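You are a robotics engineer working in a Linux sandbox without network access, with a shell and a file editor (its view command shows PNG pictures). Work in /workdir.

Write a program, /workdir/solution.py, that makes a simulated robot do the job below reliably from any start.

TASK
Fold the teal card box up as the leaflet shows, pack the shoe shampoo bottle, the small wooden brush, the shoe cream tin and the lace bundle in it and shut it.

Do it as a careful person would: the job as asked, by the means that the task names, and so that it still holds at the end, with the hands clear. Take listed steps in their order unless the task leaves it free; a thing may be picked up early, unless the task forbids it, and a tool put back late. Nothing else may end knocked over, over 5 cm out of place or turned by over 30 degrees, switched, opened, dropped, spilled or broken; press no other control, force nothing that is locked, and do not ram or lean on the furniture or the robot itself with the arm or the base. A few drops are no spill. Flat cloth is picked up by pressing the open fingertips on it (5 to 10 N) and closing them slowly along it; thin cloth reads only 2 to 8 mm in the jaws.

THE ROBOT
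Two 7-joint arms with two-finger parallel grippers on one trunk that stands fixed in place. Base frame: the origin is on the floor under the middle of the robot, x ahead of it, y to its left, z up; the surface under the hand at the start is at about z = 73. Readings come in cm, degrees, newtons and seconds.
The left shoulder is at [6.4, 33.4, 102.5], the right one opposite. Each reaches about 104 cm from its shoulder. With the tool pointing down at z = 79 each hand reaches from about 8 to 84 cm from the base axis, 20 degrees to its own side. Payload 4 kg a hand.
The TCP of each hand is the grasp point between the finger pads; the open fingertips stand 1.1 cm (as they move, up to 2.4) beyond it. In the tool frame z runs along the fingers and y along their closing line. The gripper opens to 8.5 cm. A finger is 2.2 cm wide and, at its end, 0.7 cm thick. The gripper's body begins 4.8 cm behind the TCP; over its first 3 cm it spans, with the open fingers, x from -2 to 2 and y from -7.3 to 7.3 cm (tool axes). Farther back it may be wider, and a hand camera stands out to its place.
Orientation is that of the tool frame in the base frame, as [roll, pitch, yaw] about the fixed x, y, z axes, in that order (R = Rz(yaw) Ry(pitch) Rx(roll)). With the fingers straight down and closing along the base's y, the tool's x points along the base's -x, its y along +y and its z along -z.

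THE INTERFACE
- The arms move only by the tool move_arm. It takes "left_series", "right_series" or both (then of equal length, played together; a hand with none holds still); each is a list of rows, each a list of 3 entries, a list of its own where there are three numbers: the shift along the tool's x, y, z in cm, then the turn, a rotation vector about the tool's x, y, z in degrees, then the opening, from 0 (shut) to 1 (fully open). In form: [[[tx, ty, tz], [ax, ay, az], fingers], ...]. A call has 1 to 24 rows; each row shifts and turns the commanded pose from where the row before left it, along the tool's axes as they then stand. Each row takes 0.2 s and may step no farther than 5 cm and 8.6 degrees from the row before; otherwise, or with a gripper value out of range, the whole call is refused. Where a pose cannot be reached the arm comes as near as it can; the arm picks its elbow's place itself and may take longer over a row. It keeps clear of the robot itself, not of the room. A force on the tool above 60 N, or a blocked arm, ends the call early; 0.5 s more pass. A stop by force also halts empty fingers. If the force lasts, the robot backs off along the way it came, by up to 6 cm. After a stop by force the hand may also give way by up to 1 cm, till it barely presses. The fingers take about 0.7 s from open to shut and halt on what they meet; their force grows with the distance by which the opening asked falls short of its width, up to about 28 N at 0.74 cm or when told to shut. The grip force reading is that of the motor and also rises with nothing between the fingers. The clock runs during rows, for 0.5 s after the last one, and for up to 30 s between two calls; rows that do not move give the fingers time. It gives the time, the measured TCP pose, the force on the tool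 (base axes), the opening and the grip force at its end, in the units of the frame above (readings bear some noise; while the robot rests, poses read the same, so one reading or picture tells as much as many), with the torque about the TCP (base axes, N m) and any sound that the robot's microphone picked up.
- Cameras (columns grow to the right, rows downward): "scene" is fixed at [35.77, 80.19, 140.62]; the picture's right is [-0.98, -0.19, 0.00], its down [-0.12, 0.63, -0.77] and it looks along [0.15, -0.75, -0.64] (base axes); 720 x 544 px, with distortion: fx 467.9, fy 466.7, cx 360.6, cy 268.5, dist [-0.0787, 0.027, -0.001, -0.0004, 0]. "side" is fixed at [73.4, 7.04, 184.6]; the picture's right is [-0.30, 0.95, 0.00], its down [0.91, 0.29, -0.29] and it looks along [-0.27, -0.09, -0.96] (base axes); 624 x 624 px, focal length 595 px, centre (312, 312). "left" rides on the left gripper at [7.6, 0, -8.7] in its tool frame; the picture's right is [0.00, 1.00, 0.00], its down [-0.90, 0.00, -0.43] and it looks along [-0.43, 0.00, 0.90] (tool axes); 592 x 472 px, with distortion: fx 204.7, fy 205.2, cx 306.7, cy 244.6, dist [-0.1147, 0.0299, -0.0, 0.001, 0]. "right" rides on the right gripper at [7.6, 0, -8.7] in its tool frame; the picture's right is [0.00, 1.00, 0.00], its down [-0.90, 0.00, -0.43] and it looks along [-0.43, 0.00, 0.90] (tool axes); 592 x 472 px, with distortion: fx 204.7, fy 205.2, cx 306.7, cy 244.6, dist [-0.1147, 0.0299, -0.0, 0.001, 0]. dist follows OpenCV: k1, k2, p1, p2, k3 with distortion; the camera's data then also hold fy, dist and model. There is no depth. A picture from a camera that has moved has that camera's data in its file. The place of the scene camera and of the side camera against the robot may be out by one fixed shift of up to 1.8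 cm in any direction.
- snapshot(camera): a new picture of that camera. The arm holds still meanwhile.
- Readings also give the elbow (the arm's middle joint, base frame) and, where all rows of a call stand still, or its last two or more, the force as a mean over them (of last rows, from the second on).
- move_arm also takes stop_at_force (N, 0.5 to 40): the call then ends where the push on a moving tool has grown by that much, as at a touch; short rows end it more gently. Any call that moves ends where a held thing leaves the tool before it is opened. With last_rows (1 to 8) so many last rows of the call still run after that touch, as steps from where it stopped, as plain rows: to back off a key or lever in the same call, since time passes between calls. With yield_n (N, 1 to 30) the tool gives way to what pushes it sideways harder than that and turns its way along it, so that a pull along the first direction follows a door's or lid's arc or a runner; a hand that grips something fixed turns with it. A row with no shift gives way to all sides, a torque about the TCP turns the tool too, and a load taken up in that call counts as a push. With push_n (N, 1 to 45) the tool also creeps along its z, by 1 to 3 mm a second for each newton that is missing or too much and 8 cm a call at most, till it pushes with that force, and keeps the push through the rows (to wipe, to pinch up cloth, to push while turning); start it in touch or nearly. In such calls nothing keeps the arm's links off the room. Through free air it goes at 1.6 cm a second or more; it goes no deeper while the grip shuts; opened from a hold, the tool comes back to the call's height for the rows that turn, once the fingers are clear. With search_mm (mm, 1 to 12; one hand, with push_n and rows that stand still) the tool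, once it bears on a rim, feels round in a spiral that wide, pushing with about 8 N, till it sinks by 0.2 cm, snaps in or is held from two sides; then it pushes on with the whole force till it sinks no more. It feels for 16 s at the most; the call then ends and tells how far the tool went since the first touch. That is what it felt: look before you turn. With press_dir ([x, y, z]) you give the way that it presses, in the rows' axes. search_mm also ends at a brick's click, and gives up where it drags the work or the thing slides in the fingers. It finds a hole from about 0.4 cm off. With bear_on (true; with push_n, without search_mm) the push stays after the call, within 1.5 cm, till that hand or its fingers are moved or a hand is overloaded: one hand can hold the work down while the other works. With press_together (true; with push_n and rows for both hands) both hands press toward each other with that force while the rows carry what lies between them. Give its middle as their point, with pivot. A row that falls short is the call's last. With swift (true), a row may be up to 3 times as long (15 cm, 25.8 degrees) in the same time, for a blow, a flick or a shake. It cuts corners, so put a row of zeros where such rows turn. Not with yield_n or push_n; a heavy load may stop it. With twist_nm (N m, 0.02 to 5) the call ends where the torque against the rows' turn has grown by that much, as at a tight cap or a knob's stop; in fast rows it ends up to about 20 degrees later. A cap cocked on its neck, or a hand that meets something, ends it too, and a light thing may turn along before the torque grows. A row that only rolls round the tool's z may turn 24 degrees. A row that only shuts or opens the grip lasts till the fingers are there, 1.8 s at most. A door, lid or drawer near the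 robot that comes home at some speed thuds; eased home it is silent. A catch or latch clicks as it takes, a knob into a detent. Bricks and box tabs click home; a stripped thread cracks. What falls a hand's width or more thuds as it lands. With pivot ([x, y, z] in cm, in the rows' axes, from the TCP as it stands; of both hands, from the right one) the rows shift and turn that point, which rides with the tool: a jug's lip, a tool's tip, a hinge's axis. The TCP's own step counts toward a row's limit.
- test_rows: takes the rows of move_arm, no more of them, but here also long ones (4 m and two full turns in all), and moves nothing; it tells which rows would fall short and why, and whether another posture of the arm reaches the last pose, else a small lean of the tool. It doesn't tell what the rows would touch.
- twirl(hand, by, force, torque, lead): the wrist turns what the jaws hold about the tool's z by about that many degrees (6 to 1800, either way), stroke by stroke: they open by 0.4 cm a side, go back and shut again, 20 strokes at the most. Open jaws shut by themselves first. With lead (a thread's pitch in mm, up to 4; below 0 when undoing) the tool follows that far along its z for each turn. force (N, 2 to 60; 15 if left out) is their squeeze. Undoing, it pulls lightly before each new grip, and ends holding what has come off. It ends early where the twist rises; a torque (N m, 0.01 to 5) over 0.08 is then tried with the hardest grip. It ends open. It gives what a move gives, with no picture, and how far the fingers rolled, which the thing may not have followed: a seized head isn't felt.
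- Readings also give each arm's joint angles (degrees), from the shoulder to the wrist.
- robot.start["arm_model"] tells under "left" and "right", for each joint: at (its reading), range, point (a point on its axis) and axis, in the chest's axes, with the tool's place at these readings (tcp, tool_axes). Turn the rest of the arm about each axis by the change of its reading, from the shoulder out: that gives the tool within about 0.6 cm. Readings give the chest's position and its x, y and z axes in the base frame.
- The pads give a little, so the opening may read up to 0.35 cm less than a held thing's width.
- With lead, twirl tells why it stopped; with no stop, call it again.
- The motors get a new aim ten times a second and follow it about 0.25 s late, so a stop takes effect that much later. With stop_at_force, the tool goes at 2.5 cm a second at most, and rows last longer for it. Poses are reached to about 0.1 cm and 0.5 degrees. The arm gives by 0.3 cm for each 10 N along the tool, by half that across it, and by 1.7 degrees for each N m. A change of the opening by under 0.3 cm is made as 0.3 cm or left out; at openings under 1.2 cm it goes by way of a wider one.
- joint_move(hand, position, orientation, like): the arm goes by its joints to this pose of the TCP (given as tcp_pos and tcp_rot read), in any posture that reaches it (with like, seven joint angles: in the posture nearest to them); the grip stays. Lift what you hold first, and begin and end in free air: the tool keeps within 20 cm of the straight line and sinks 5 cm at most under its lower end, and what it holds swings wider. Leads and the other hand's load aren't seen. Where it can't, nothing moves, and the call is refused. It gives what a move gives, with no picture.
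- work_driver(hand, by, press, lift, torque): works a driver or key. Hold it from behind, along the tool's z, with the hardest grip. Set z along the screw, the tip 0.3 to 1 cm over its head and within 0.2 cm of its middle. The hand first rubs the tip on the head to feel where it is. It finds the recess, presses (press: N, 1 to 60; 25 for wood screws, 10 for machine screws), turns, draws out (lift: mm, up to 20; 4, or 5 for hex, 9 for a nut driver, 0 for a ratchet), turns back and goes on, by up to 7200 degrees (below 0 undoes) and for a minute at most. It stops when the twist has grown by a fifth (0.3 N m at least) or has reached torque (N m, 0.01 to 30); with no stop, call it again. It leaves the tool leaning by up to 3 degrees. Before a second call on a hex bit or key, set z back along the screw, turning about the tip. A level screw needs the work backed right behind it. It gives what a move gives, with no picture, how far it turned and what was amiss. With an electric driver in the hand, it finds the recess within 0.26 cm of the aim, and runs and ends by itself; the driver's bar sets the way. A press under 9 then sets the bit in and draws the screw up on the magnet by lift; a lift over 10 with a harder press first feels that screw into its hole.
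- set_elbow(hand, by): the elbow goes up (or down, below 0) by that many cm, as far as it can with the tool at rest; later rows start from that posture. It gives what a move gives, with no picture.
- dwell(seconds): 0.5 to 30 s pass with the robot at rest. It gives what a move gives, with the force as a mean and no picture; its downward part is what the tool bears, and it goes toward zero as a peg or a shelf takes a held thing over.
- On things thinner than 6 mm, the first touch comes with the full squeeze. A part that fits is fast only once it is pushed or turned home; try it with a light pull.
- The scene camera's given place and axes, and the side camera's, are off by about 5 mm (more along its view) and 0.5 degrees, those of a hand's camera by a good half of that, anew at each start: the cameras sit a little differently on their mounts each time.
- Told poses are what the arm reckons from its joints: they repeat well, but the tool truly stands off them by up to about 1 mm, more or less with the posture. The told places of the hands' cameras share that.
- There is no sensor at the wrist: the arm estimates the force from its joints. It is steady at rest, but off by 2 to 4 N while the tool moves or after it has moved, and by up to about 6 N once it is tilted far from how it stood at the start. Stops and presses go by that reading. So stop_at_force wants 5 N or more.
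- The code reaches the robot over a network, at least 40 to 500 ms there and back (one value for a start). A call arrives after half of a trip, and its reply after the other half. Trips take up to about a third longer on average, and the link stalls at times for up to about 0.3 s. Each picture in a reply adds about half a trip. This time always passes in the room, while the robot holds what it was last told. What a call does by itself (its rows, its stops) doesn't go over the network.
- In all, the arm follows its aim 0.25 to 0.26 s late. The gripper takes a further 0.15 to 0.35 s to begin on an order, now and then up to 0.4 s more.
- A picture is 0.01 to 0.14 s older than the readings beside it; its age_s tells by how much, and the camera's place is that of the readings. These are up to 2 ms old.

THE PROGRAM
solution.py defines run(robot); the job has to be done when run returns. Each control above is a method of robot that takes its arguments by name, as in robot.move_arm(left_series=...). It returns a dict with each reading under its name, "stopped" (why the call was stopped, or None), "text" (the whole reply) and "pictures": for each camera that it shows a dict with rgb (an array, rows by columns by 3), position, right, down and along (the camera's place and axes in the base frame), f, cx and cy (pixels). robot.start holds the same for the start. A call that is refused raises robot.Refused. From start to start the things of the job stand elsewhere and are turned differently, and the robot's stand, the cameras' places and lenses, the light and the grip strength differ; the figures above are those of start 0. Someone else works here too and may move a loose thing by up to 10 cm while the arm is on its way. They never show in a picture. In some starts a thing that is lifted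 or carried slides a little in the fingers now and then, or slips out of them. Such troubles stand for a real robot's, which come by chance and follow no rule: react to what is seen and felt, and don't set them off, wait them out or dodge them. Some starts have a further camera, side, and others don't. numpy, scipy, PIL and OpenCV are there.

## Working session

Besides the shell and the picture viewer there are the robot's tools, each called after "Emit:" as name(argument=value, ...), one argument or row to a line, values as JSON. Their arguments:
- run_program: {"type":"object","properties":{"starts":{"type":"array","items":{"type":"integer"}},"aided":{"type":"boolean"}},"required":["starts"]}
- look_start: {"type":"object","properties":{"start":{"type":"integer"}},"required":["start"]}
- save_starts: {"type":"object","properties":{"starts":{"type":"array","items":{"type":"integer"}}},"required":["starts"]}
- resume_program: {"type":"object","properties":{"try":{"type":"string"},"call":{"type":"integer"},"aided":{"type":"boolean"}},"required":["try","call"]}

Start 0 reads:
t: 0.0
left_tcp_pos: [37.58, 1.87, 100.24]
left_tcp_rot: [-179.9, 0.0, 180.0]
left_wrist_force: [0.0, 0.0, 0.0]
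left_torque: [0.0, 0.0, 0.0]
left_width: 8.52
left_finger_force: 0.1
left_joint angles: [43.6, 20.6, -1.1, 89.3, 0.4, 70.0, 135.2]
left_elbow: [17.07, 23.2, 141.92]
right_tcp_pos: [51.5, -54.78, 99.36]
right_tcp_rot: [179.9, -0.1, -179.9]
right_wrist_force: [0.0, 0.0, 0.0]
right_torque: [0.0, 0.0, 0.0]
right_width: 8.52
right_finger_force: 0.0
right_joint angles: [0.8, 33.5, 45.9, 78.9, -23.9, 77.6, -134.5]
right_elbow: [29.61, -33.41, 137.32]
chest position: [-0.01, 0.02, 102.5]
chest axes: [[1.0, -0.0002, 0.0], [0.0002, 1.0, 0.0], [0.0, 0.0, 1.0]]
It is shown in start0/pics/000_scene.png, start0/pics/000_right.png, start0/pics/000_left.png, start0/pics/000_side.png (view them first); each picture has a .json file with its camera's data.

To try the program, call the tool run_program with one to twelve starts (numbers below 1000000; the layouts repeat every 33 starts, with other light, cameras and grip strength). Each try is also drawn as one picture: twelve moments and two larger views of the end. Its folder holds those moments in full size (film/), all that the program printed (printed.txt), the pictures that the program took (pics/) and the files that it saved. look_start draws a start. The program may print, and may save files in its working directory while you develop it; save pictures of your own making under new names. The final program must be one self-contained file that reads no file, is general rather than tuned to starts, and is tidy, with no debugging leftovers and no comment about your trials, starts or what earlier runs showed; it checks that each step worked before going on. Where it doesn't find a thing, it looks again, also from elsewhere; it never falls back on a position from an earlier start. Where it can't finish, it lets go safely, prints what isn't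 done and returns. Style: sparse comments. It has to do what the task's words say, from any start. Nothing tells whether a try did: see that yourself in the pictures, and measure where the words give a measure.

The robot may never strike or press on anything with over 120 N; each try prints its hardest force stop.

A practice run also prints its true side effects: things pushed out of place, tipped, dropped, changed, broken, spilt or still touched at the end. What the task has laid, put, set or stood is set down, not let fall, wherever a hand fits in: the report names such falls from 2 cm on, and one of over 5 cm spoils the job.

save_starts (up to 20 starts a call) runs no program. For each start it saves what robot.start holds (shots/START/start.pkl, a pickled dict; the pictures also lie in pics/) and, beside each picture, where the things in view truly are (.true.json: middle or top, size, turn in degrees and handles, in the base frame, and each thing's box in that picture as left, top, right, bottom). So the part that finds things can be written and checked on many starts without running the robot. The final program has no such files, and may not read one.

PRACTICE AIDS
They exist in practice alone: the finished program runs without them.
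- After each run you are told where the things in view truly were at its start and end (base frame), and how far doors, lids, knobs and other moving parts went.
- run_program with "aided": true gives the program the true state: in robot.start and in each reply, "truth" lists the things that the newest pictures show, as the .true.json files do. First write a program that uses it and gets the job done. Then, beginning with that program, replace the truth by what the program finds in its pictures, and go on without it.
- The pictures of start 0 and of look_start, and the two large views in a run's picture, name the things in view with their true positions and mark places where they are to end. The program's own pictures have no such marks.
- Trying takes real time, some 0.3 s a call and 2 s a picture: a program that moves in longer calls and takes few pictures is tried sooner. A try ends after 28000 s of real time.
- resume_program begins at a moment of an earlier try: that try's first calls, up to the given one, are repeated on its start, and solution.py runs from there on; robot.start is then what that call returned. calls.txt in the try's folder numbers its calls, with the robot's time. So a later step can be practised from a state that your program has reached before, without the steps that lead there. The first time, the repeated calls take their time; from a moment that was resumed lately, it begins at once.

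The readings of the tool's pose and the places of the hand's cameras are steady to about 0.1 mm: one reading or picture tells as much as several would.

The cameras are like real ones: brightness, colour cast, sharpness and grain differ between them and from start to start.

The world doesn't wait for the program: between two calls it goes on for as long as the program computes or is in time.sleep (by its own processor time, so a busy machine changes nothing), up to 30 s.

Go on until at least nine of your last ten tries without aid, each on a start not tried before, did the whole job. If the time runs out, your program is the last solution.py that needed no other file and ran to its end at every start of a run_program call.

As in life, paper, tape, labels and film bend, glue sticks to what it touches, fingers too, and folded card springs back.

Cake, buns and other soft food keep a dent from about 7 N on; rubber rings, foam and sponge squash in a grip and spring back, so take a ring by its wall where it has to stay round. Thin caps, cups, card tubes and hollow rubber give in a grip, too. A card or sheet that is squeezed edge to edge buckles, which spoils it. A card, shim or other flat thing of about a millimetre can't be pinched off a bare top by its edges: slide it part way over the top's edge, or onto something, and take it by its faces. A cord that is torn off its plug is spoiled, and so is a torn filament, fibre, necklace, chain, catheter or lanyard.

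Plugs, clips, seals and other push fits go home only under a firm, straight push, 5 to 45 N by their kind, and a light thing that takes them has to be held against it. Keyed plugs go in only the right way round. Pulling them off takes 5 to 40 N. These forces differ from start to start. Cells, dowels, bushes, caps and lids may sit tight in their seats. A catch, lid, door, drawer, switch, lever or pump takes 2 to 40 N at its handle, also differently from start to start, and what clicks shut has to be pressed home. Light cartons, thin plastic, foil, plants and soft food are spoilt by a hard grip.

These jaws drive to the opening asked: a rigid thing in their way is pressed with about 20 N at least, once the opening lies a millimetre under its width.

```bash
cd /workdir; ls -laR . | head -50; cat start0/pics/*.json; nproc; free -g; python3 -c "import numpy, scipy, cv2, PIL; print(numpy.__version__, scipy.__version__, cv2.__version__, PIL.__version__)"; python3 --version
```

```text
.:
total 16
drwxr-xr-x  4 agent agent 4096 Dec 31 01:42 .
drwxr-xr-x 22 root  root  4096 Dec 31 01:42 ..
drwxr-xr-x  2 agent agent 4096 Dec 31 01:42 pics
drwxr-xr-x  3 agent agent 4096 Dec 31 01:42 start0

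./pics:
total 8
drwxr-xr-x 2 agent agent 4096 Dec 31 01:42 .
drwxr-xr-x 4 agent agent 4096 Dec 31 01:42 ..

./start0:
total 12
drwxr-xr-x 3 agent agent 4096 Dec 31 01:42 .
drwxr-xr-x 4 agent agent 4096 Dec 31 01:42 ..
drwxr-xr-x 2 agent agent 4096 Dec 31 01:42 pics

./start0/pics:
total 1816
drwxr-xr-x 2 agent agent   4096 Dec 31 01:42 .
drwxr-xr-x 3 agent agent   4096 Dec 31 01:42 ..
-rw-r--r-- 1 agent agent    269 Jan  1  1970 000_left.json
-rw-r--r-- 1 agent agent 348799 Jan  1  1970 000_left.png
-rw-r--r-- 1 agent agent    266 Jan  1  1970 000_right.json
-rw-r--r-- 1 agent agent 362313 Jan  1  1970 000_right.png
-rw-r--r-- 1 agent agent    275 Jan  1  1970 000_scene.json
-rw-r--r-- 1 agent agent 556075 Jan  1  1970 000_scene.png
-rw-r--r-- 1 agent agent    192 Jan  1  1970 000_side.json
-rw-r--r-- 1 agent agent 558662 Jan  1  1970 000_side.png
{"position": [29.93, 1.87, 108.86], "right": [-0.0004, 1.0, -0.0003], "down": [0.9024, 0.0004, 0.4309], "along": [0.4309, -0.0001, -0.9024], "f": 204.7, "cx": 306.7, "cy": 244.6, "fy": 205.2, "dist": [-0.1147, 0.0299, -0.0, 0.001, 0], "model": "radial", "age_s": 0.042}{"position": [43.88, -54.81, 108.06], "right": [-0.002, 1.0, 0.002], "down": [0.9031, 0.001, 0.4294], "along": [0.4294, 0.0027, -0.9031], "f": 204.7, "cx": 306.7, "cy": 244.6, "fy": 205.2, "dist": [-0.1147, 0.0299, -0.0, 0.001, 0], "model": "radial", "age_s": 0.026}{"position": [35.77, 80.19, 140.62], "right": [-0.9815, -0.1914, 0.0], "down": [-0.1225, 0.6281, -0.7685], "along": [0.1471, -0.7542, -0.6399], "f": 467.9, "cx": 360.6, "cy": 268.5, "fy": 466.7, "dist": [-0.0787, 0.027, -0.001, -0.0004, 0], "model": "radial", "age_s": 0.053}{"position": [73.4, 7.04, 184.6], "right": [-0.3021, 0.9533, 0.0], "down": [0.9135, 0.2895, -0.286], "along": [-0.2726, -0.0864, -0.9582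], "f": 594.7, "cx": 312.0, "cy": 312.0, "age_s": 0.064}2
               total        used        free      shared  buff/cache   available
Mem:               3           0           3           0           0           3
Swap:              0           0           0
2.3.5 1.16.1 4.12.0 12.3.0
Python 3.13.15
```

View /workdir/start0/pics/000_scene.png

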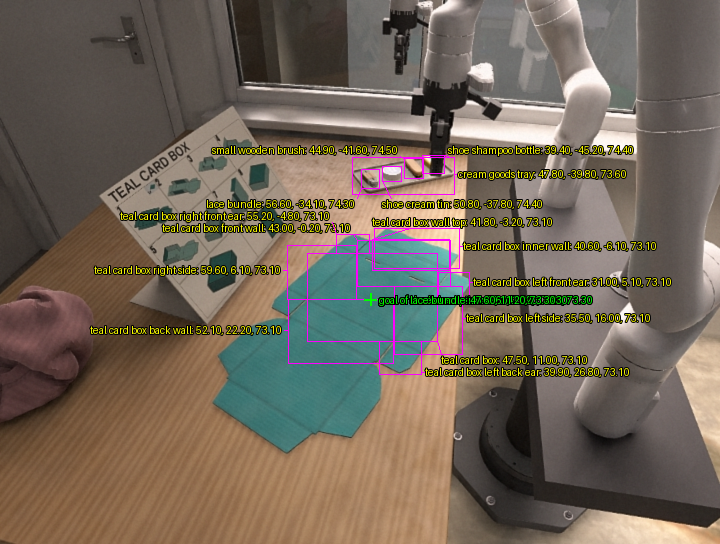

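View /workdir/start0/pics/000_side.png

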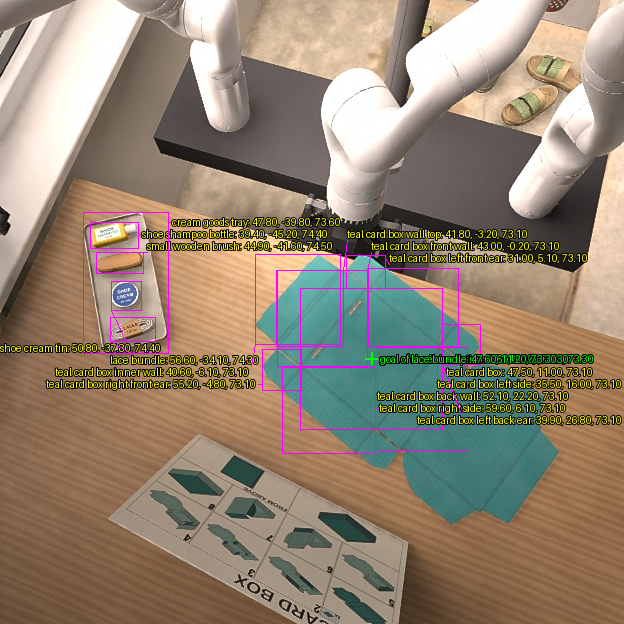

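View /workdir/start0/pics/000_left.png

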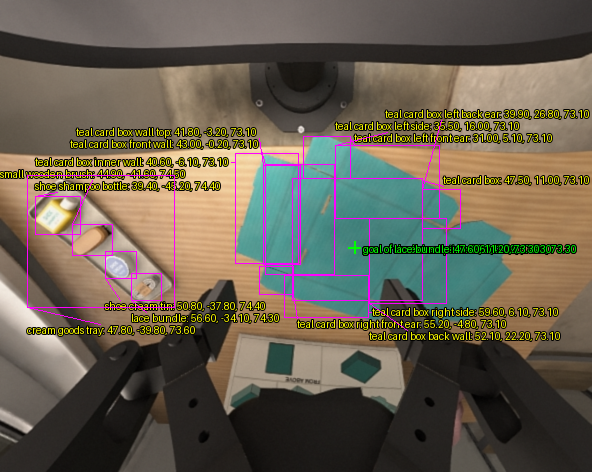

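View /workdir/start0/pics/000_right.png

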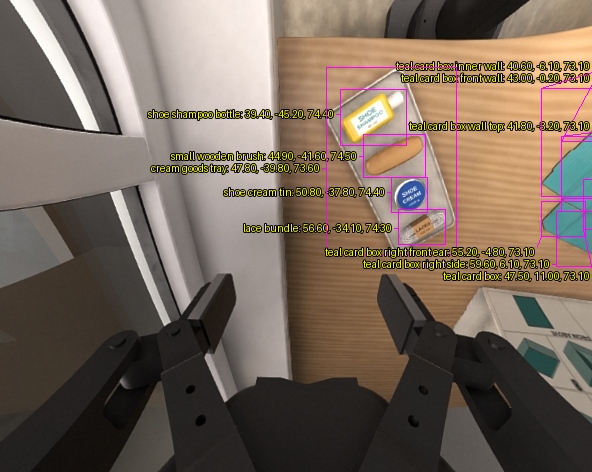

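Emit:
save_starts(
  starts=[0,1,2,3,4,5,6,7,8,9,10,11,12,13,14,15,16,17,18,19],
)

```text
shots/0: start.pkl, pics/000_scene.true.json, pics/000_right.true.json, pics/000_left.true.json, pics/000_side.true.json
shots/1: start.pkl, pics/000_scene.true.json, pics/000_right.true.json, pics/000_left.true.json, pics/000_side.true.json
shots/2: start.pkl, pics/000_scene.true.json, pics/000_right.true.json, pics/000_left.true.json, pics/000_side.true.json
shots/3: start.pkl, pics/000_scene.true.json, pics/000_right.true.json, pics/000_left.true.json, pics/000_side.true.json
shots/4: start.pkl, pics/000_scene.true.json, pics/000_right.true.json, pics/000_left.true.json, pics/000_side.true.json
shots/5: start.pkl, pics/000_scene.true.json, pics/000_right.true.json, pics/000_left.true.json, pics/000_side.true.json
shots/6: start.pkl, pics/000_scene.true.json, pics/000_right.true.json, pics/000_left.true.json, pics/000_side.true.json
shots/7: start.pkl, pics/000_scene.true.json, pics/000_right.true.json, pics/000_left.true.json, pics/000_side.true.json
shots/8: start.pkl, pics/000_scene.true.json, pics/000_right.true.json, pics/000_left.true.json, pics/000_side.true.json
shots/9: start.pkl, pics/000_scene.true.json, pics/000_right.true.json, pics/000_left.true.json, pics/000_side.true.json
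shots/10: start.pkl, pics/000_scene.true.json, pics/000_right.true.json, pics/000_left.true.json, pics/000_side.true.json
shots/11: start.pkl, pics/000_scene.true.json, pics/000_right.true.json, pics/000_left.true.json, pics/000_side.true.json
shots/12: start.pkl, pics/000_scene.true.json, pics/000_right.true.json, pics/000_left.true.json, pics/000_side.true.json
shots/13: start.pkl, pics/000_scene.true.json, pics/000_right.true.json, pics/000_left.true.json, pics/000_side.true.json
shots/14: start.pkl, pics/000_scene.true.json, pics/000_right.true.json, pics/000_left.true.json, pics/000_side.true.json
shots/15: start.pkl, pics/000_scene.true.json, pics/000_right.true.json, pics/000_left.true.json, pics/000_side.true.json
shots/16: start.pkl, pics/000_scene.true.json, pics/000_right.true.json, pics/000_left.true.json, pics/000_side.true.json
shots/17: start.pkl, pics/000_scene.true.json, pics/000_right.true.json, pics/000_left.true.json, pics/000_side.true.json
shots/18: start.pkl, pics/000_scene.true.json, pics/000_right.true.json, pics/000_left.true.json, pics/000_side.true.json
shots/19: start.pkl, pics/000_scene.true.json, pics/000_right.true.json, pics/000_left.true.json, pics/000_side.true.json
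```

```bash
cd /workdir; ls -R shots/0; cat shots/0/pics/000_side.true.json; echo; python3 -c "
import pickle
d=pickle.load(open('shots/0/start.pkl','rb'))
for k,v in d.items():
    if k=='pictures':
        for c,p in v.items(): print(c,{a:(b if a!='rgb' else b.shape) for a,b in p.items()})
    else: print(k,':',v)
"
```

```text
shots/0:
pics
start.pkl

shots/0/pics:
000_left.json
000_left.png
000_left.true.json
000_right.json
000_right.png
000_right.true.json
000_scene.json
000_scene.png
000_scene.true.json
000_side.json
000_side.png
000_side.true.json
{"time_s": 0.0, "things": [{"name": "teal card box", "centre": [47.5, 11.0, 73.1], "size": [20.3, 18.3, 0.3], "yaw": -22.0, "tilt": 0, "foot_top_z": [73.0, 73.3], "box": [300, 288, 442, 429]}, {"name": "shoe shampoo bottle", "centre": [39.4, -45.2, 74.4], "size": [9.0, 3.8, 2.1], "yaw": 124.0, "tilt": 0, "foot_top_z": [73.4, 75.5], "box": [90, 222, 138, 248]}, {"name": "teal card box inside", "top": [47.6, 11.2, 73.3], "size": [17.6, 14.6], "yaw": -22.0}, {"name": "small wooden brush", "centre": [44.9, -41.6, 74.5], "size": [9.0, 3.2, 2.3], "yaw": 119.0, "tilt": 0, "foot_top_z": [73.4, 75.7], "box": [96, 252, 143, 273]}, {"name": "shoe cream tin", "centre": [50.8, -37.8, 74.4], "size": [5.4, 5.4, 2.0], "yaw": 122.0, "tilt": 0, "foot_top_z": [73.4, 75.4], "box": [111, 281, 141, 310]}, {"name": "lace bundle", "centre": [56.6, -34.1, 74.3], "size": [8.4, 2.8, 1.8], "yaw": 126.0, "tilt": 0, "foot_top_z": [73.4, 75.2], "box": [110, 317, 155, 341]}, {"name": "teal card box front wall", "centre": [43.0, -0.2, 73.1], "moves": "turns", "axis": [-0.93, 0.38, 0.0], "pivot": [44.1, 2.5, 73.1], "now": -0.0, "shut_open": [90.0, 0.0], "box": [277, 270, 367, 366]}, {"name": "teal card box wall top", "centre": [41.8, -3.2, 73.1], "moves":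 "turns", "axis": [-0.93, 0.38, 0.0], "pivot": [41.9, -2.8, 73.1], "now": -0.0, "shut_open": [90.0, 0.0], "box": [276, 270, 343, 346]}, {"name": "teal card box left front ear", "centre": [31.0, 5.1, 73.1], "handles": [[31.2, 2.5, 73.1]], "moves": "turns", "axis": [-0.93, 0.38, 0.0], "pivot": [32.1, 7.8, 73.1], "now": -0.0, "shut_open": [90.0, 0.0], "box": [346, 255, 385, 288]}, {"name": "teal card box inner wall", "centre": [40.6, -6.1, 73.1], "handles": [[39.8, -8.0, 73.1]], "moves": "turns", "axis": [-0.93, 0.38, 0.0], "pivot": [41.6, -3.5, 73.1], "now": 0.0, "shut_open": [90.0, 0.0], "box": [255, 254, 340, 344]}, {"name": "cream goods tray", "centre": [47.8, -39.8, 73.6], "size": [12.5, 27.5, 1.2], "yaw": 122.0, "tilt": 0, "foot_top_z": [73.0, 74.2], "box": [83, 212, 168, 353]}, {"name": "teal card box left side", "centre": [35.5, 16.0, 73.1], "moves": "turns", "axis": [0.38, 0.93, 0.0], "pivot": [38.2, 14.9, 73.1], "now": 0.0, "shut_open": [90.0, 0.0], "box": [368, 268, 458, 346]}, {"name": "teal card box right front ear", "centre": [55.2, -4.8, 73.1], "handles": [[53.9, -6.7, 73.1]], "moves": "turns", "axis": [-0.93, 0.38, 0.0], "pivot": [56.4, -2.1, 73.1], "now": -0.0, "shut_open": [90.0, 0.0], "box": [262, 349, 301, 390]}, {"name": "teal card box right side", "centre": [59.6, 6.1, 73.1], "moves": "turns", "axis": [-0.38, -0.93, 0.0], "pivot": [56.9, 7.2, 73.1], "now": 0.0, "shut_open": [90.0, 0.0], "box": [282, 367, 375, 453]}, {"name": "teal card box back wall", "centre": [52.1, 22.2, 73.1], "moves": "turns", "axis": [0.93, -0.38, 0.0], "pivot": [51.0, 19.5, 73.1], "now": -0.0, "shut_open": [90.0, 0.0], "box": [377, 347, 467, 450]}, {"name": "teal card box left back ear", "centre": [39.9, 26.8, 73.1], "handles": [[41.8, 28.5, 73.1]], "moves": "turns", "axis": [0.93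, -0.38, 0.0], "pivot": [38.7, 24.1, 73.1], "now": 0.0, "shut_open": [90.0, 0.0], "box": [442, 324, 480, 364]}]}
stopped : None
text : t: 0.0
left_tcp_pos: [37.58, 1.87, 100.24]
left_tcp_rot: [-179.9, 0.0, 180.0]
left_wrist_force: [0.0, 0.0, 0.0]
left_torque: [0.0, 0.0, 0.0]
left_width: 8.52
left_finger_force: 0.1
left_joint angles: [43.6, 20.6, -1.1, 89.3, 0.4, 70.0, 135.2]
left_elbow: [17.07, 23.2, 141.92]
right_tcp_pos: [51.5, -54.78, 99.36]
right_tcp_rot: [179.9, -0.1, -179.9]
right_wrist_force: [0.0, 0.0, 0.0]
right_torque: [0.0, 0.0, 0.0]
right_width: 8.52
right_finger_force: 0.0
right_joint angles: [0.8, 33.5, 45.9, 78.9, -23.9, 77.6, -134.5]
right_elbow: [29.61, -33.41, 137.32]
chest position: [-0.01, 0.02, 102.5]
chest axes: [[1.0, -0.0002, 0.0], [0.0002, 1.0, 0.0], [0.0, 0.0, 1.0]]
t : 0.0
left_tcp_pos : [37.58, 1.87, 100.24]
left_tcp_rot : [-179.9, 0.0, 180.0]
left_wrist_force : [0.0, 0.0, 0.0]
left_torque : [0.0, 0.0, 0.0]
left_width : 8.52
left_finger_force : 0.1
left_joint angles : [43.6, 20.6, -1.1, 89.3, 0.4, 70.0, 135.2]
left_elbow : [17.07, 23.2, 141.92]
right_tcp_pos : [51.5, -54.78, 99.36]
right_tcp_rot : [179.9, -0.1, -179.9]
right_wrist_force : [0.0, 0.0, 0.0]
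right_torque : [0.0, 0.0, 0.0]
right_width : 8.52
right_finger_force : 0.0
right_joint angles : [0.8, 33.5, 45.9, 78.9, -23.9, 77.6, -134.5]
right_elbow : [29.61, -33.41, 137.32]
chest position : [-0.01, 0.02, 102.5]
chest axes : [[1.0, -0.0002, 0.0], [0.0002, 1.0, 0.0], [0.0, 0.0, 1.0]]
scene {'position': array([ 35.77,  80.19, 140.62]), 'right': array([-0.9815, -0.1914,  0.    ]), 'down': array([-0.1225,  0.6281, -0.7685]), 'along': array([ 0.1471, -0.7542, -0.6399]), 'f': 467.9, 'cx': 360.6, 'cy': 268.5, 'fy': 466.7, 'dist': array([-0.0787,  0.027 , -0.001 , -0.0004,  0.    ]), 'model': 'radial', 'age_s': 0.053, 'rgb': (544, 720, 3)}
right {'position': array([ 43.88, -54.81, 108.06]), 'right': array([-0.002,  1.   ,  0.002]), 'down': array([0.9031, 0.001 , 0.4294]), 'along': array([ 0.4294,  0.0027, -0.9031]), 'f': 204.7, 'cx': 306.7, 'cy': 244.6, 'fy': 205.2, 'dist': array([-0.1147,  0.0299, -0.    ,  0.001 ,  0.    ]), 'model': 'radial', 'age_s': 0.026, 'rgb': (472, 592, 3)}
left {'position': array([ 29.93,   1.87, 108.86]), 'right': array([-4.e-04,  1.e+00, -3.e-04]), 'down': array([9.024e-01, 4.000e-04, 4.309e-01]), 'along': array([ 4.309e-01, -1.000e-04, -9.024e-01]), 'f': 204.7, 'cx': 306.7, 'cy': 244.6, 'fy': 205.2, 'dist': array([-0.1147,  0.0299, -0.    ,  0.001 ,  0.    ]), 'model': 'radial', 'age_s': 0.042, 'rgb': (472, 592, 3)}
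side {'position': array([ 73.4 ,   7.04, 184.6 ]), 'right': array([-0.3021,  0.9533,  0.    ]), 'down': array([ 0.9135,  0.2895, -0.286 ]), 'along': array([-0.2726, -0.0864, -0.9582]), 'f': 594.7, 'cx': 312.0, 'cy': 312.0, 'age_s': 0.064, 'rgb': (624, 624, 3)}
arm_model : {'left': {'at': [43.63, 20.56, -1.12, 89.34, 0.4, 70.04, 135.22], 'range': [[-175.0, 175.0], [-126.0, 126.0], [-175.0, 175.0], [2.0, 145.0], [-175.0, 175.0], [-117.0, 117.0], [-175.0, 175.0]], 'point': [[6.0, 33.0, -12.84], [6.37, 33.39, 0.0], [12.16, 28.75, 19.7], [17.06, 23.2, 39.4], [30.51, 8.93, 32.31], [37.57, 1.9, 28.71], [37.57, 1.87, 11.96]], 'axis': [[0.0, 0.0, -1.0], [0.69, 0.7238, 0.0], [0.2542, -0.2423, 0.9363], [0.7031, 0.7111, -0.0069], [0.667, -0.6628, -0.3403], [0.7048, 0.7094, -0.0003], [0.0007, -0.0011, -1.0]], 'slides': [False, False, False, False, False, False, False], 'tcp': [37.58, 1.85, -2.24], 'tool_axes': [[-1.0, 0.0006, -0.0007], [0.0006, 1.0, -0.0011], [0.0007, -0.0011, -1.0]]}, 'right': {'at': [0.76, 33.46, 45.86, 78.86, -23.91, 77.65, -134.54], 'range': [[-175.0, 175.0], [-126.0, 126.0], [-175.0, 175.0], [2.0, 145.0], [-175.0, 175.0], [-117.0, 117.0], [-175.0, 175.0]], 'point': [[6.0, -33.0, -12.84], [6.01, -33.54, 0.0], [17.61, -34.02, 17.55], [29.59, -33.42, 34.85], [44.26, -47.46, 30.11], [51.54, -54.81, 27.82], [51.53, -54.77, 11.08]], 'axis': [[0.0, 0.0, 1.0], [-0.0133, 0.9999, 0.0], [-0.5513, -0.0073, -0.8343], [0.5894, 0.7043, -0.3957], [-0.6859, 0.6951, 0.2155], [0.7118, 0.7024, 0.0001], [0.0011, -0.0012, 1.0]], 'slides': [False, False, False, False, False, False, False], 'tcp': [51.52, -54.76, -3.13], 'tool_axes': [[-1.0, -0.0014, 0.0011], [-0.0014, 1.0, 0.0012], [-0.0011, 0.0012, -1.0]]}}
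```

Emit:
save_starts(
  starts=[20,21,22,23,24,25,26,27,28,29,30,31,32],
)

```text
shots/20: start.pkl, pics/000_scene.true.json, pics/000_right.true.json, pics/000_left.true.json, pics/000_side.true.json
shots/21: start.pkl, pics/000_scene.true.json, pics/000_right.true.json, pics/000_left.true.json, pics/000_side.true.json
shots/22: start.pkl, pics/000_scene.true.json, pics/000_right.true.json, pics/000_left.true.json, pics/000_side.true.json
shots/23: start.pkl, pics/000_scene.true.json, pics/000_right.true.json, pics/000_left.true.json, pics/000_side.true.json
shots/24: start.pkl, pics/000_scene.true.json, pics/000_right.true.json, pics/000_left.true.json, pics/000_side.true.json
shots/25: start.pkl, pics/000_scene.true.json, pics/000_right.true.json, pics/000_left.true.json, pics/000_side.true.json
shots/26: start.pkl, pics/000_scene.true.json, pics/000_right.true.json, pics/000_left.true.json, pics/000_side.true.json
shots/27: start.pkl, pics/000_scene.true.json, pics/000_right.true.json, pics/000_left.true.json, pics/000_side.true.json
shots/28: start.pkl, pics/000_scene.true.json, pics/000_right.true.json, pics/000_left.true.json, pics/000_side.true.json
shots/29: start.pkl, pics/000_scene.true.json, pics/000_right.true.json, pics/000_left.true.json, pics/000_side.true.json
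shots/30: start.pkl, pics/000_scene.true.json, pics/000_right.true.json, pics/000_left.true.json, pics/000_side.true.json
shots/31: start.pkl, pics/000_scene.true.json, pics/000_right.true.json, pics/000_left.true.json, pics/000_side.true.json
shots/32: start.pkl, pics/000_scene.true.json, pics/000_right.true.json, pics/000_left.true.json, pics/000_side.true.json
```

```bash
cd /workdir; mkdir -p tools view; cat > tools/ov.py <<'E'
import pickle,json,glob,numpy as np,cv2
from PIL import Image
for s in range(33):
    d=pickle.load(open(f'shots/{s}/start.pkl','rb'))
    th={}
    for f in glob.glob(f'shots/{s}/pics/*.true.json'):
        for t in json.load(open(f))['things']: th[t['name']]=t
    b=th['teal card box']; tr=th.get('cream goods tray')
    ins=th['teal card box inside']
    fw=th.get('teal card box front wall')
    v=np.array(fw['pivot'][:2])-np.array(b['centre'][:2])
    print(s,list(d['pictures']),'box',b['centre'],b['size'],b['yaw'],ins['size'],'frontdir %.0f'%np.degrees(np.arctan2(v[1],v[0])),'tray',tr and (tr['centre'],tr['yaw'],tr['size']), 'L',d['left_tcp_pos'],'R',d['right_tcp_pos'],d['chest position'])
    if s==0: print(list(th))
    else: print('   ',[n for n in th if not n.startswith('teal') and n not in ('shoe shampoo bottle','small wooden brush','shoe cream tin','lace bundle','cream goods tray')])
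E
python3 tools/ov.py
python3 - <<'E'
import pickle,numpy as np
from PIL import Image
for k in range(3):
    ims=[]
    for s in range(k*12,min(33,k*12+12)):
        d=pickle.load(open(f'/workdir/shots/{s}/start.pkl','rb'))
        ims.append(Image.fromarray(d['pictures']['scene']['rgb']).resize((480,363)))
    W=Image.new('RGB',(480*4,363*3))
    for i,im in enumerate(ims): W.paste(im,(480*(i%4),363*(i//4)))
    W.save(f'/workdir/view/sc{k}.png')
E
```

```text
0 ['scene', 'right', 'left', 'side'] box [47.5, 11.0, 73.1] [20.3, 18.3, 0.3] -22.0 [17.6, 14.6] frontdir -112 tray ([47.8, -39.8, 73.6], 122.0, [12.5, 27.5, 1.2]) L [37.58, 1.87, 100.24] R [51.5, -54.78, 99.36] [-0.01, 0.02, 102.5]
['teal card box', 'shoe shampoo bottle', 'teal card box inside', 'small wooden brush', 'shoe cream tin', 'lace bundle', 'teal card box front wall', 'teal card box wall top', 'teal card box left front ear', 'teal card box inner wall', 'cream goods tray', 'teal card box left side', 'teal card box right front ear', 'teal card box right side', 'teal card box back wall', 'teal card box left back ear']
1 ['scene', 'right', 'left', 'side'] box [63.1, 17.9, 73.1] [20.3, 18.3, 0.3] 28.0 [17.6, 14.6] frontdir -62 tray ([67.3, -17.8, 73.6], 71.0, [12.5, 27.5, 1.2]) L [51.02, 18.75, 104.05] R [51.77, -26.89, 101.2] [-0.0, 0.0, 102.48]
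    []Traceback (most recent call last):
  File "/workdir/tools/ov.py", line 11, in <module>
    v=np.array(fw['pivot'][:2])-np.array(b['centre'][:2])
               ~~^^^^^^^^^
TypeError: 'NoneType' object is not subscriptable
```

```bash
cd /workdir; cat > tools/ov.py <<'E'
import pickle,json,glob,numpy as np,cv2
from PIL import Image
for s in range(33):
    d=pickle.load(open(f'shots/{s}/start.pkl','rb'))
    th={}
    for f in glob.glob(f'shots/{s}/pics/*.true.json'):
        for t in json.load(open(f))['things']: th[t['name']]=t
    b=th['teal card box']; tr=th.get('cream goods tray')
    ins=th['teal card box inside']
    fd=None
    for n,o in (('front wall',0),('back wall',180),('left side',90),('right side',-90)):
        fw=th.get('teal card box '+n)
        if fw:
            v=np.array(fw['pivot'][:2])-np.array(b['centre'][:2]); fd=(np.degrees(np.arctan2(v[1],v[0]))+o+180)%360-180;break
    print(s,len(d['pictures']),'box',b['centre'][:2],b['size'],b['yaw'],ins['size'],'frontdir',fd and round(fd),'tray',tr and (tr['centre'][:2],tr['yaw']), 'L',d['left_tcp_pos'],'R',d['right_tcp_pos'],d['chest position'][2],len(th))
    o=[n for n in th if not n.startswith('teal') and n not in ('shoe shampoo bottle','small wooden brush','shoe cream tin','lace bundle','cream goods tray')]
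    if o: print('   ',o)
E
python3 tools/ov.py
```

```text
0 4 box [47.5, 11.0] [20.3, 18.3, 0.3] -22.0 [17.6, 14.6] frontdir -112 tray ([47.8, -39.8], 122.0) L [37.58, 1.87, 100.24] R [51.5, -54.78, 99.36] 102.5 16
1 4 box [63.1, 17.9] [20.3, 18.3, 0.3] 28.0 [17.6, 14.6] frontdir -62 tray ([67.3, -17.8], 71.0) L [51.02, 18.75, 104.05] R [51.77, -26.89, 101.2] 102.48 16
2 4 box [66.9, 28.6] [20.3, 18.3, 0.3] 143.0 [17.6, 14.6] frontdir 54 tray ([67.1, -21.2], -59.0) L [51.5, 17.39, 103.76] R [43.47, -14.94, 106.87] 102.49 16
3 4 box [51.7, 17.7] [20.3, 18.3, 0.3] -28.0 [17.6, 14.6] frontdir -118 tray ([58.6, -30.6], -92.0) L [52.53, 14.09, 97.23] R [51.67, -35.48, 98.13] 102.48 16
4 4 box [56.3, 27.7] [20.3, 18.3, 0.3] -7.0 [17.6, 14.6] frontdir -97 tray ([56.0, -22.6], -178.0) L [50.58, 19.87, 96.52] R [54.62, -30.84, 99.29] 102.49 16
5 4 box [49.9, 19.0] [20.3, 18.3, 0.3] -166.0 [17.6, 14.6] frontdir 104 tray ([49.4, -29.1], 68.0) L [37.53, 3.09, 100.38] R [55.7, -45.47, 99.8] 102.48 16
6 4 box [59.7, 19.5] [20.3, 18.3, 0.3] -164.0 [17.6, 14.6] frontdir 106 tray ([58.4, -26.4], -102.0) L [52.19, 15.16, 101.98] R [45.15, -30.31, 102.84] 102.49 16
7 4 box [60.6, 23.8] [20.3, 18.3, 0.3] -24.0 [17.6, 14.6] frontdir -114 tray ([61.7, -34.8], 33.0) L [54.16, 4.57, 106.76] R [46.94, -41.09, 106.38] 102.49 14
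8 4 box [63.8, 22.0] [20.3, 18.3, 0.3] 12.0 [17.6, 14.6] frontdir -78 tray ([70.8, -25.0], -96.0) L [49.77, 21.8, 98.03] R [50.12, -29.2, 100.64] 102.47 16
9 4 box [60.5, 29.4] [20.3, 18.3, 0.3] 32.0 [17.6, 14.6] frontdir -58 tray ([65.1, -29.2], -154.0) L [43.18, 15.81, 106.04] R [49.81, -21.79, 97.26] 102.48 15
10 4 box [57.9, 17.7] [20.3, 18.3, 0.3] 178.0 [17.6, 14.6] frontdir 88 tray None L [52.94, 12.34, 97.05] R [48.77, -24.06, 105.74] 102.48 16
11 4 box [58.1, 26.3] [20.3, 18.3, 0.3] 160.0 [17.6, 14.6] frontdir 70 tray ([56.8, -30.9], -37.0) L [52.84, 12.66, 102.95] R [53.32, -33.07, 99.7] 102.48 16
12 4 box [58.8, 26.9] [20.3, 18.3, 0.3] 155.0 [17.6, 14.6] frontdir 65 tray None L [51.84, 16.25, 99.34] R [46.93, -27.34, 106.14] 102.49 16
13 4 box [50.3, 30.7] [20.3, 18.3, 0.3] -162.0 [17.6, 14.6] frontdir 108 tray ([52.7, -20.0], -100.0) L [49.0, 23.58, 100.09] R [49.62, -22.16, 100.79] 102.48 16
14 4 box [61.2, 29.7] [20.3, 18.3, 0.3] -4.0 [17.6, 14.6] frontdir -94 tray ([62.8, -24.0], 178.0) L [51.66, 16.87, 102.28] R [55.63, -35.95, 101.58] 102.5 16
15 4 box [43.3, 23.4] [20.3, 18.3, 0.3] 178.0 [17.6, 14.6] frontdir 88 tray ([48.9, -28.8], -125.0) L [44.7, 10.63, 105.27] R [47.93, -25.57, 102.5] 102.48 16
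16 4 box [56.8, 26.4] [20.3, 18.3, 0.3] 151.0 [17.6, 14.6] frontdir 61 tray None L [52.73, 13.13, 101.41] R [29.25, -58.67, 98.07] 102.48 16
17 4 box [56.0, 23.3] [20.3, 18.3, 0.3] 177.0 [17.6, 14.6] frontdir 87 tray ([62.0, -26.6], -106.0) L [51.95, 16.14, 97.81] R [53.16, -33.77, 97.05] 102.48 16
18 4 box [58.4, 20.2] [20.3, 18.3, 0.3] 146.0 [17.6, 14.6] frontdir 56 tray ([67.4, -28.6], 123.0) L [45.62, 5.8, 98.05] R [54.52, -30.94, 97.57] 102.47 16
19 4 box [61.6, 23.5] [20.3, 18.3, 0.3] 155.0 [17.6, 14.6] frontdir 65 tray ([63.9, -30.7], 9.0) L [52.97, 12.15, 102.91] R [49.0, -23.59, 105.89] 102.47 16
20 4 box [61.3, 22.4] [20.3, 18.3, 0.3] 151.0 [17.6, 14.6] frontdir 61 tray None L [52.06, 15.64, 100.17] R [49.44, -22.43, 99.79] 102.48 16
21 4 box [59.6, 27.2] [20.3, 18.3, 0.3] -157.0 [17.6, 14.6] frontdir 113 tray ([64.4, -23.2], -82.0) L [52.27, 14.84, 102.46] R [50.74, -19.46, 101.09] 102.49 16
22 4 box [52.6, 9.8] [20.3, 18.3, 0.3] 168.0 [17.6, 14.6] frontdir 78 tray ([65.9, -42.2], 8.0) L [37.6, -0.75, 99.49] R [52.13, -37.76, 96.65] 102.47 16
23 4 box [66.1, 24.6] [20.3, 18.3, 0.3] 18.0 [17.6, 14.6] frontdir -72 tray ([70.3, -25.2], -4.0) L [44.23, 12.6, 106.9] R [50.17, -20.89, 105.49] 102.49 14
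24 4 box [52.6, 26.6] [20.3, 18.3, 0.3] -27.0 [17.6, 14.6] frontdir -117 tray ([62.9, -29.2], -108.0) L [53.04, 11.72, 100.98] R [55.93, -28.25, 96.52] 102.47 16
25 4 box [43.8, 21.2] [20.3, 18.3, 0.3] 10.0 [17.6, 14.6] frontdir -80 tray ([59.5, -20.9], 91.0) L [50.67, 19.66, 96.71] R [49.66, -22.19, 97.6] 102.48 16
26 4 box [62.1, 16.3] [20.3, 18.3, 0.3] 173.0 [17.6, 14.6] frontdir 83 tray ([63.2, -33.5], 76.0) L [53.55, 9.02, 101.87] R [52.42, -34.38, 98.28] 102.46 16
27 4 box [62.0, 26.7] [20.3, 18.3, 0.3] 147.0 [17.6, 14.6] frontdir 57 tray None L [51.89, 16.0, 103.69] R [28.13, -59.67, 98.03] 102.47 16
28 4 box [46.7, 26.5] [20.3, 18.3, 0.3] -168.0 [17.6, 14.6] frontdir 103 tray ([65.7, -30.1], -97.0) L [50.64, 19.6, 99.1] R [57.07, -38.2, 96.53] 102.47 16
29 4 box [58.5, 6.3] [20.3, 18.3, 0.3] -168.0 [17.6, 14.6] frontdir 102 tray ([56.4, -41.0], -101.0) L [37.61, -0.36, 104.81] R [46.69, -52.25, 106.96] 102.46 16
30 4 box [55.5, 19.8] [20.3, 18.3, 0.3] 165.0 [17.6, 14.6] frontdir 75 tray ([68.1, -30.6], 162.0) L [45.38, 7.36, 104.69] R [49.28, -31.89, 100.98] 102.47 16
31 4 box [55.6, 28.1] [20.3, 18.3, 0.3] 30.0 [17.6, 14.6] frontdir -59 tray ([66.5, -29.3], -55.0) L [50.15, 20.91, 100.64] R [47.59, -26.23, 103.06] 102.47 16
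32 4 box [55.7, 11.0] [20.3, 18.3, 0.3] 149.0 [17.6, 14.6] frontdir 59 tray None L [53.59, 8.97, 100.58] R [46.99, -34.83, 104.03] 102.47 16
```

View /workdir/view/sc0.png

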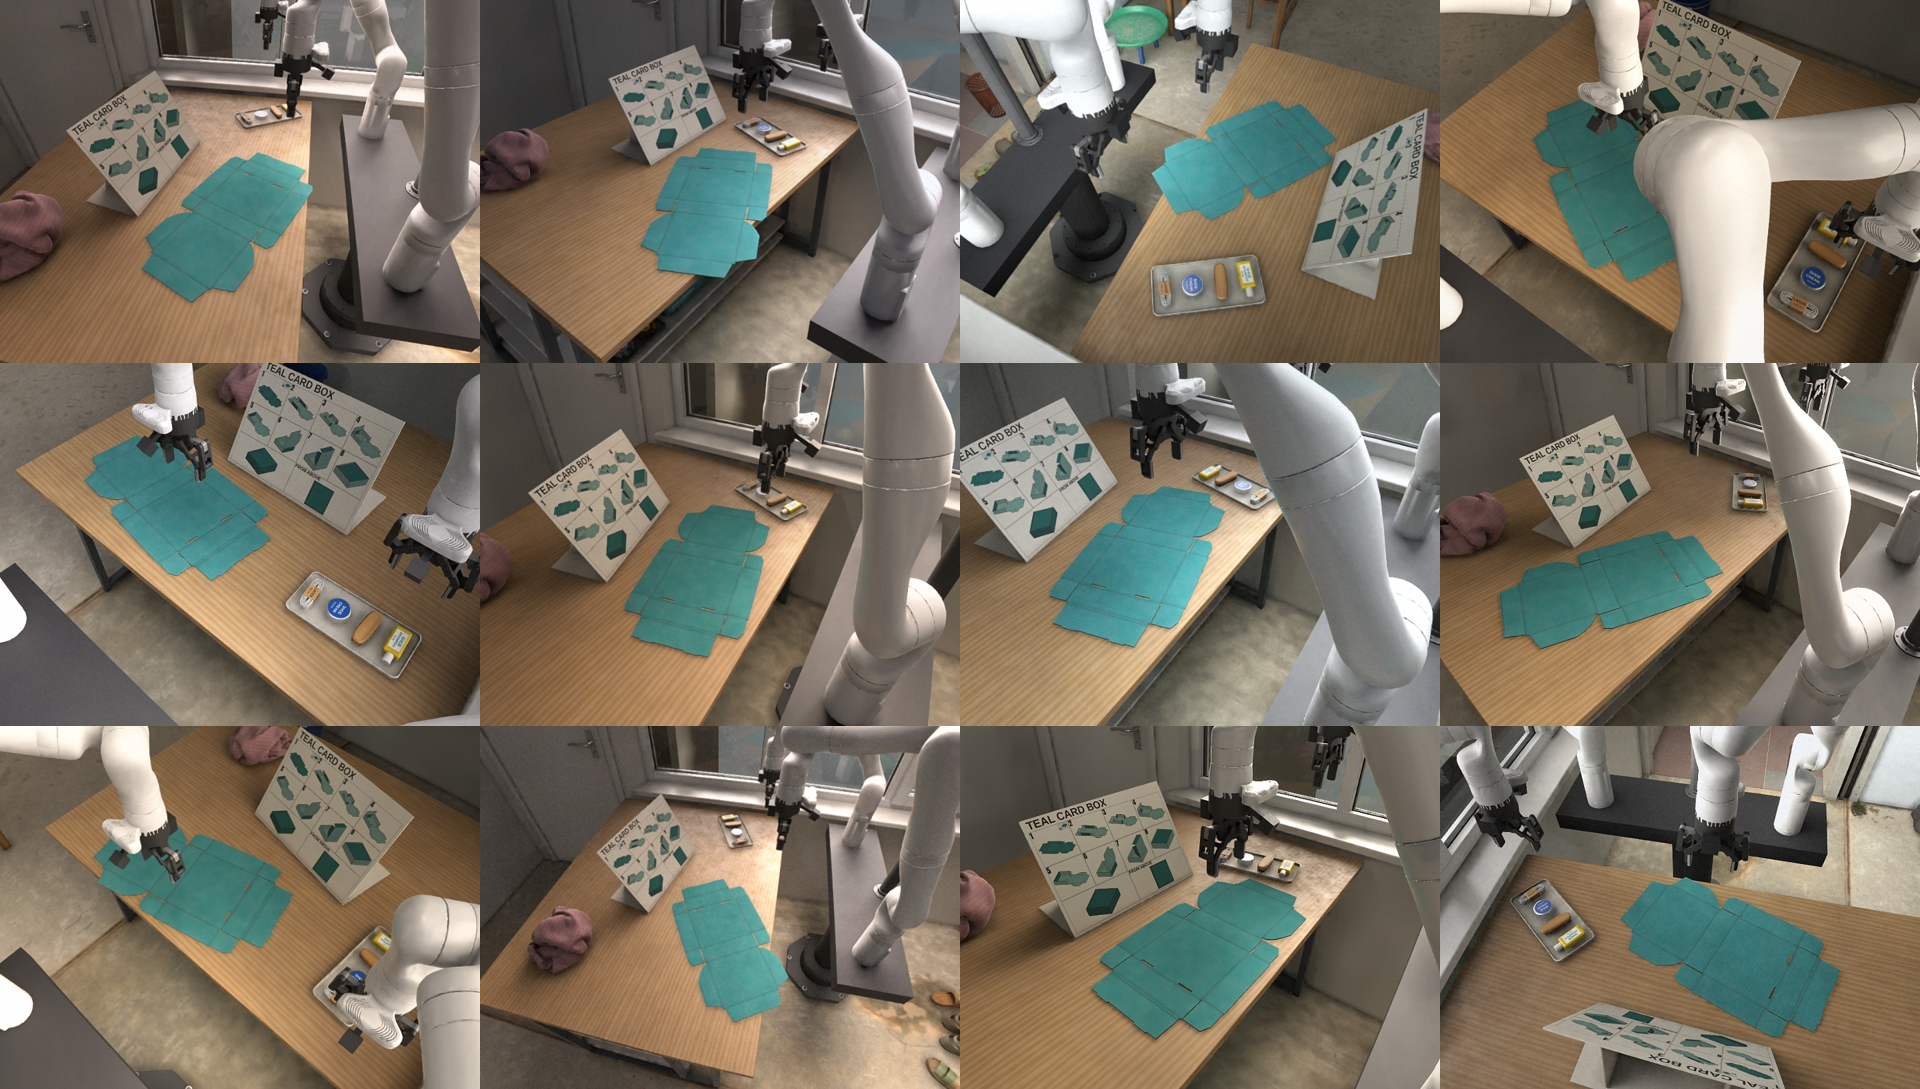

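```bash
cd /workdir; python3 - <<'E'
import pickle,numpy as np,json,glob
from PIL import Image
d=pickle.load(open('shots/10/start.pkl','rb'))
im=Image.fromarray(d['pictures']['scene']['rgb']).crop((70,70,370,330)).resize((1200,1040),Image.LANCZOS); im.save('view/a.png')
names={}
for s in range(33):
    for f in glob.glob(f'shots/{s}/pics/*.true.json'):
        for t in json.load(open(f))['things']: names.setdefault(t['name'],[]).append((s,t))
for n,v in names.items(): print(n,len(v))
# geometry in box frame
for n,v in names.items():
    if not n.startswith('teal card box '): continue
    out=[]
    for s,t in v:
        b=[x for ss,x in names['teal card box'] if ss==s][0]
        ax=[x for ss,x in names['teal card box front wall']+names['teal card box wall top'] if ss==s]
        if not ax or 'pivot' not in t: continue
        a=np.array(ax[0]['axis'][:2]); a/=np.linalg.norm(a); ex=-a; ey=np.array([-ex[1],ex[0]])
        f=lambda p:[(np.array(p[:2])-b['centre'][:2])@ex,(np.array(p[:2])-b['centre'][:2])@ey]
        out.append(f(t['centre'])+f(t['pivot'])+[np.array(t['axis'][:2])@ex,np.array(t['axis'][:2])@ey]+(f(t['handles'][0]) if 'handles' in t else [0,0]))
    if out: print(n,np.round(np.mean(out,0),2),np.round(np.std(out,0),2).max(),v[0][1]['shut_open'])
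E
```

```text
teal card box 132
shoe shampoo bottle 132
teal card box inside 132
small wooden brush 132
shoe cream tin 132
lace bundle 132
teal card box front wall 104
teal card box wall top 64
teal card box left front ear 52
teal card box inner wall 52
cream goods tray 108
teal card box left side 112
teal card box right front ear 72
teal card box right side 116
teal card box back wall 128
teal card box left back ear 108
teal card box left lid wing 60
teal card box lid 88
teal card box right back ear 100
teal card box right lid wing 80
teal card box lid flap 56
teal card box front wall [ 0.000e+00 -1.208e+01  1.000e-02 -9.180e+00 -1.000e+00 -0.000e+00
  0.000e+00  0.000e+00] 0.06 [90.0, 0.0]
teal card box wall top [ -0.   -15.31  -0.   -14.97  -1.    -0.     0.     0.  ] 0.07 [90.0, 0.0]
teal card box left front ear [-13.05 -11.75 -13.12  -8.82  -1.    -0.   -11.91 -14.03] 0.06 [90.0, 0.0]
teal card box inner wall [  0.   -18.51   0.   -15.65  -1.    -0.    -0.   -20.58] 0.06 [90.0, 0.0]
teal card box left side [-13.04  -0.   -10.13   0.    -0.     1.     0.     0.  ] 0.06 [90.0, 0.0]
teal card box right front ear [ 13.06 -11.77  13.13  -8.83  -1.    -0.    12.63 -14.03] 0.06 [90.0, 0.0]
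teal card box right side [13.07 -0.02 10.16  0.    0.   -1.    0.    0.  ] 0.06 [90.0, 0.0]
teal card box back wall [ 0.   12.06 -0.    9.15  1.   -0.    0.    0.  ] 0.06 [90.0, 0.0]
teal card box left back ear [-13.05  11.75 -13.12   8.81   1.    -0.   -11.91  14.01] 0.06 [90.0, 0.0]
teal card box left lid wing [-11.98  23.98  -9.71  23.61   0.     1.   -13.94  25.39] 0.08 [90.0, 0.0]
teal card box lid [-3.000e-02  2.361e+01 -1.000e-02  1.496e+01  1.000e+00 -0.000e+00
  0.000e+00  0.000e+00] 0.08 [90.0, 0.0]
teal card box right back ear [13.04 11.77 13.12  8.81  1.   -0.   12.61 14.02] 0.06 [90.0, 0.0]
teal card box right lid wing [11.97 23.98  9.69 23.63  0.   -1.   13.89 25.4 ] 0.09 [90.0, 0.0]
teal card box lid flap [-3.000e-02  3.470e+01 -3.000e-02  3.224e+01  1.000e+00 -0.000e+00
 -2.000e-02  3.642e+01] 0.13 [90.0, 0.0]
```

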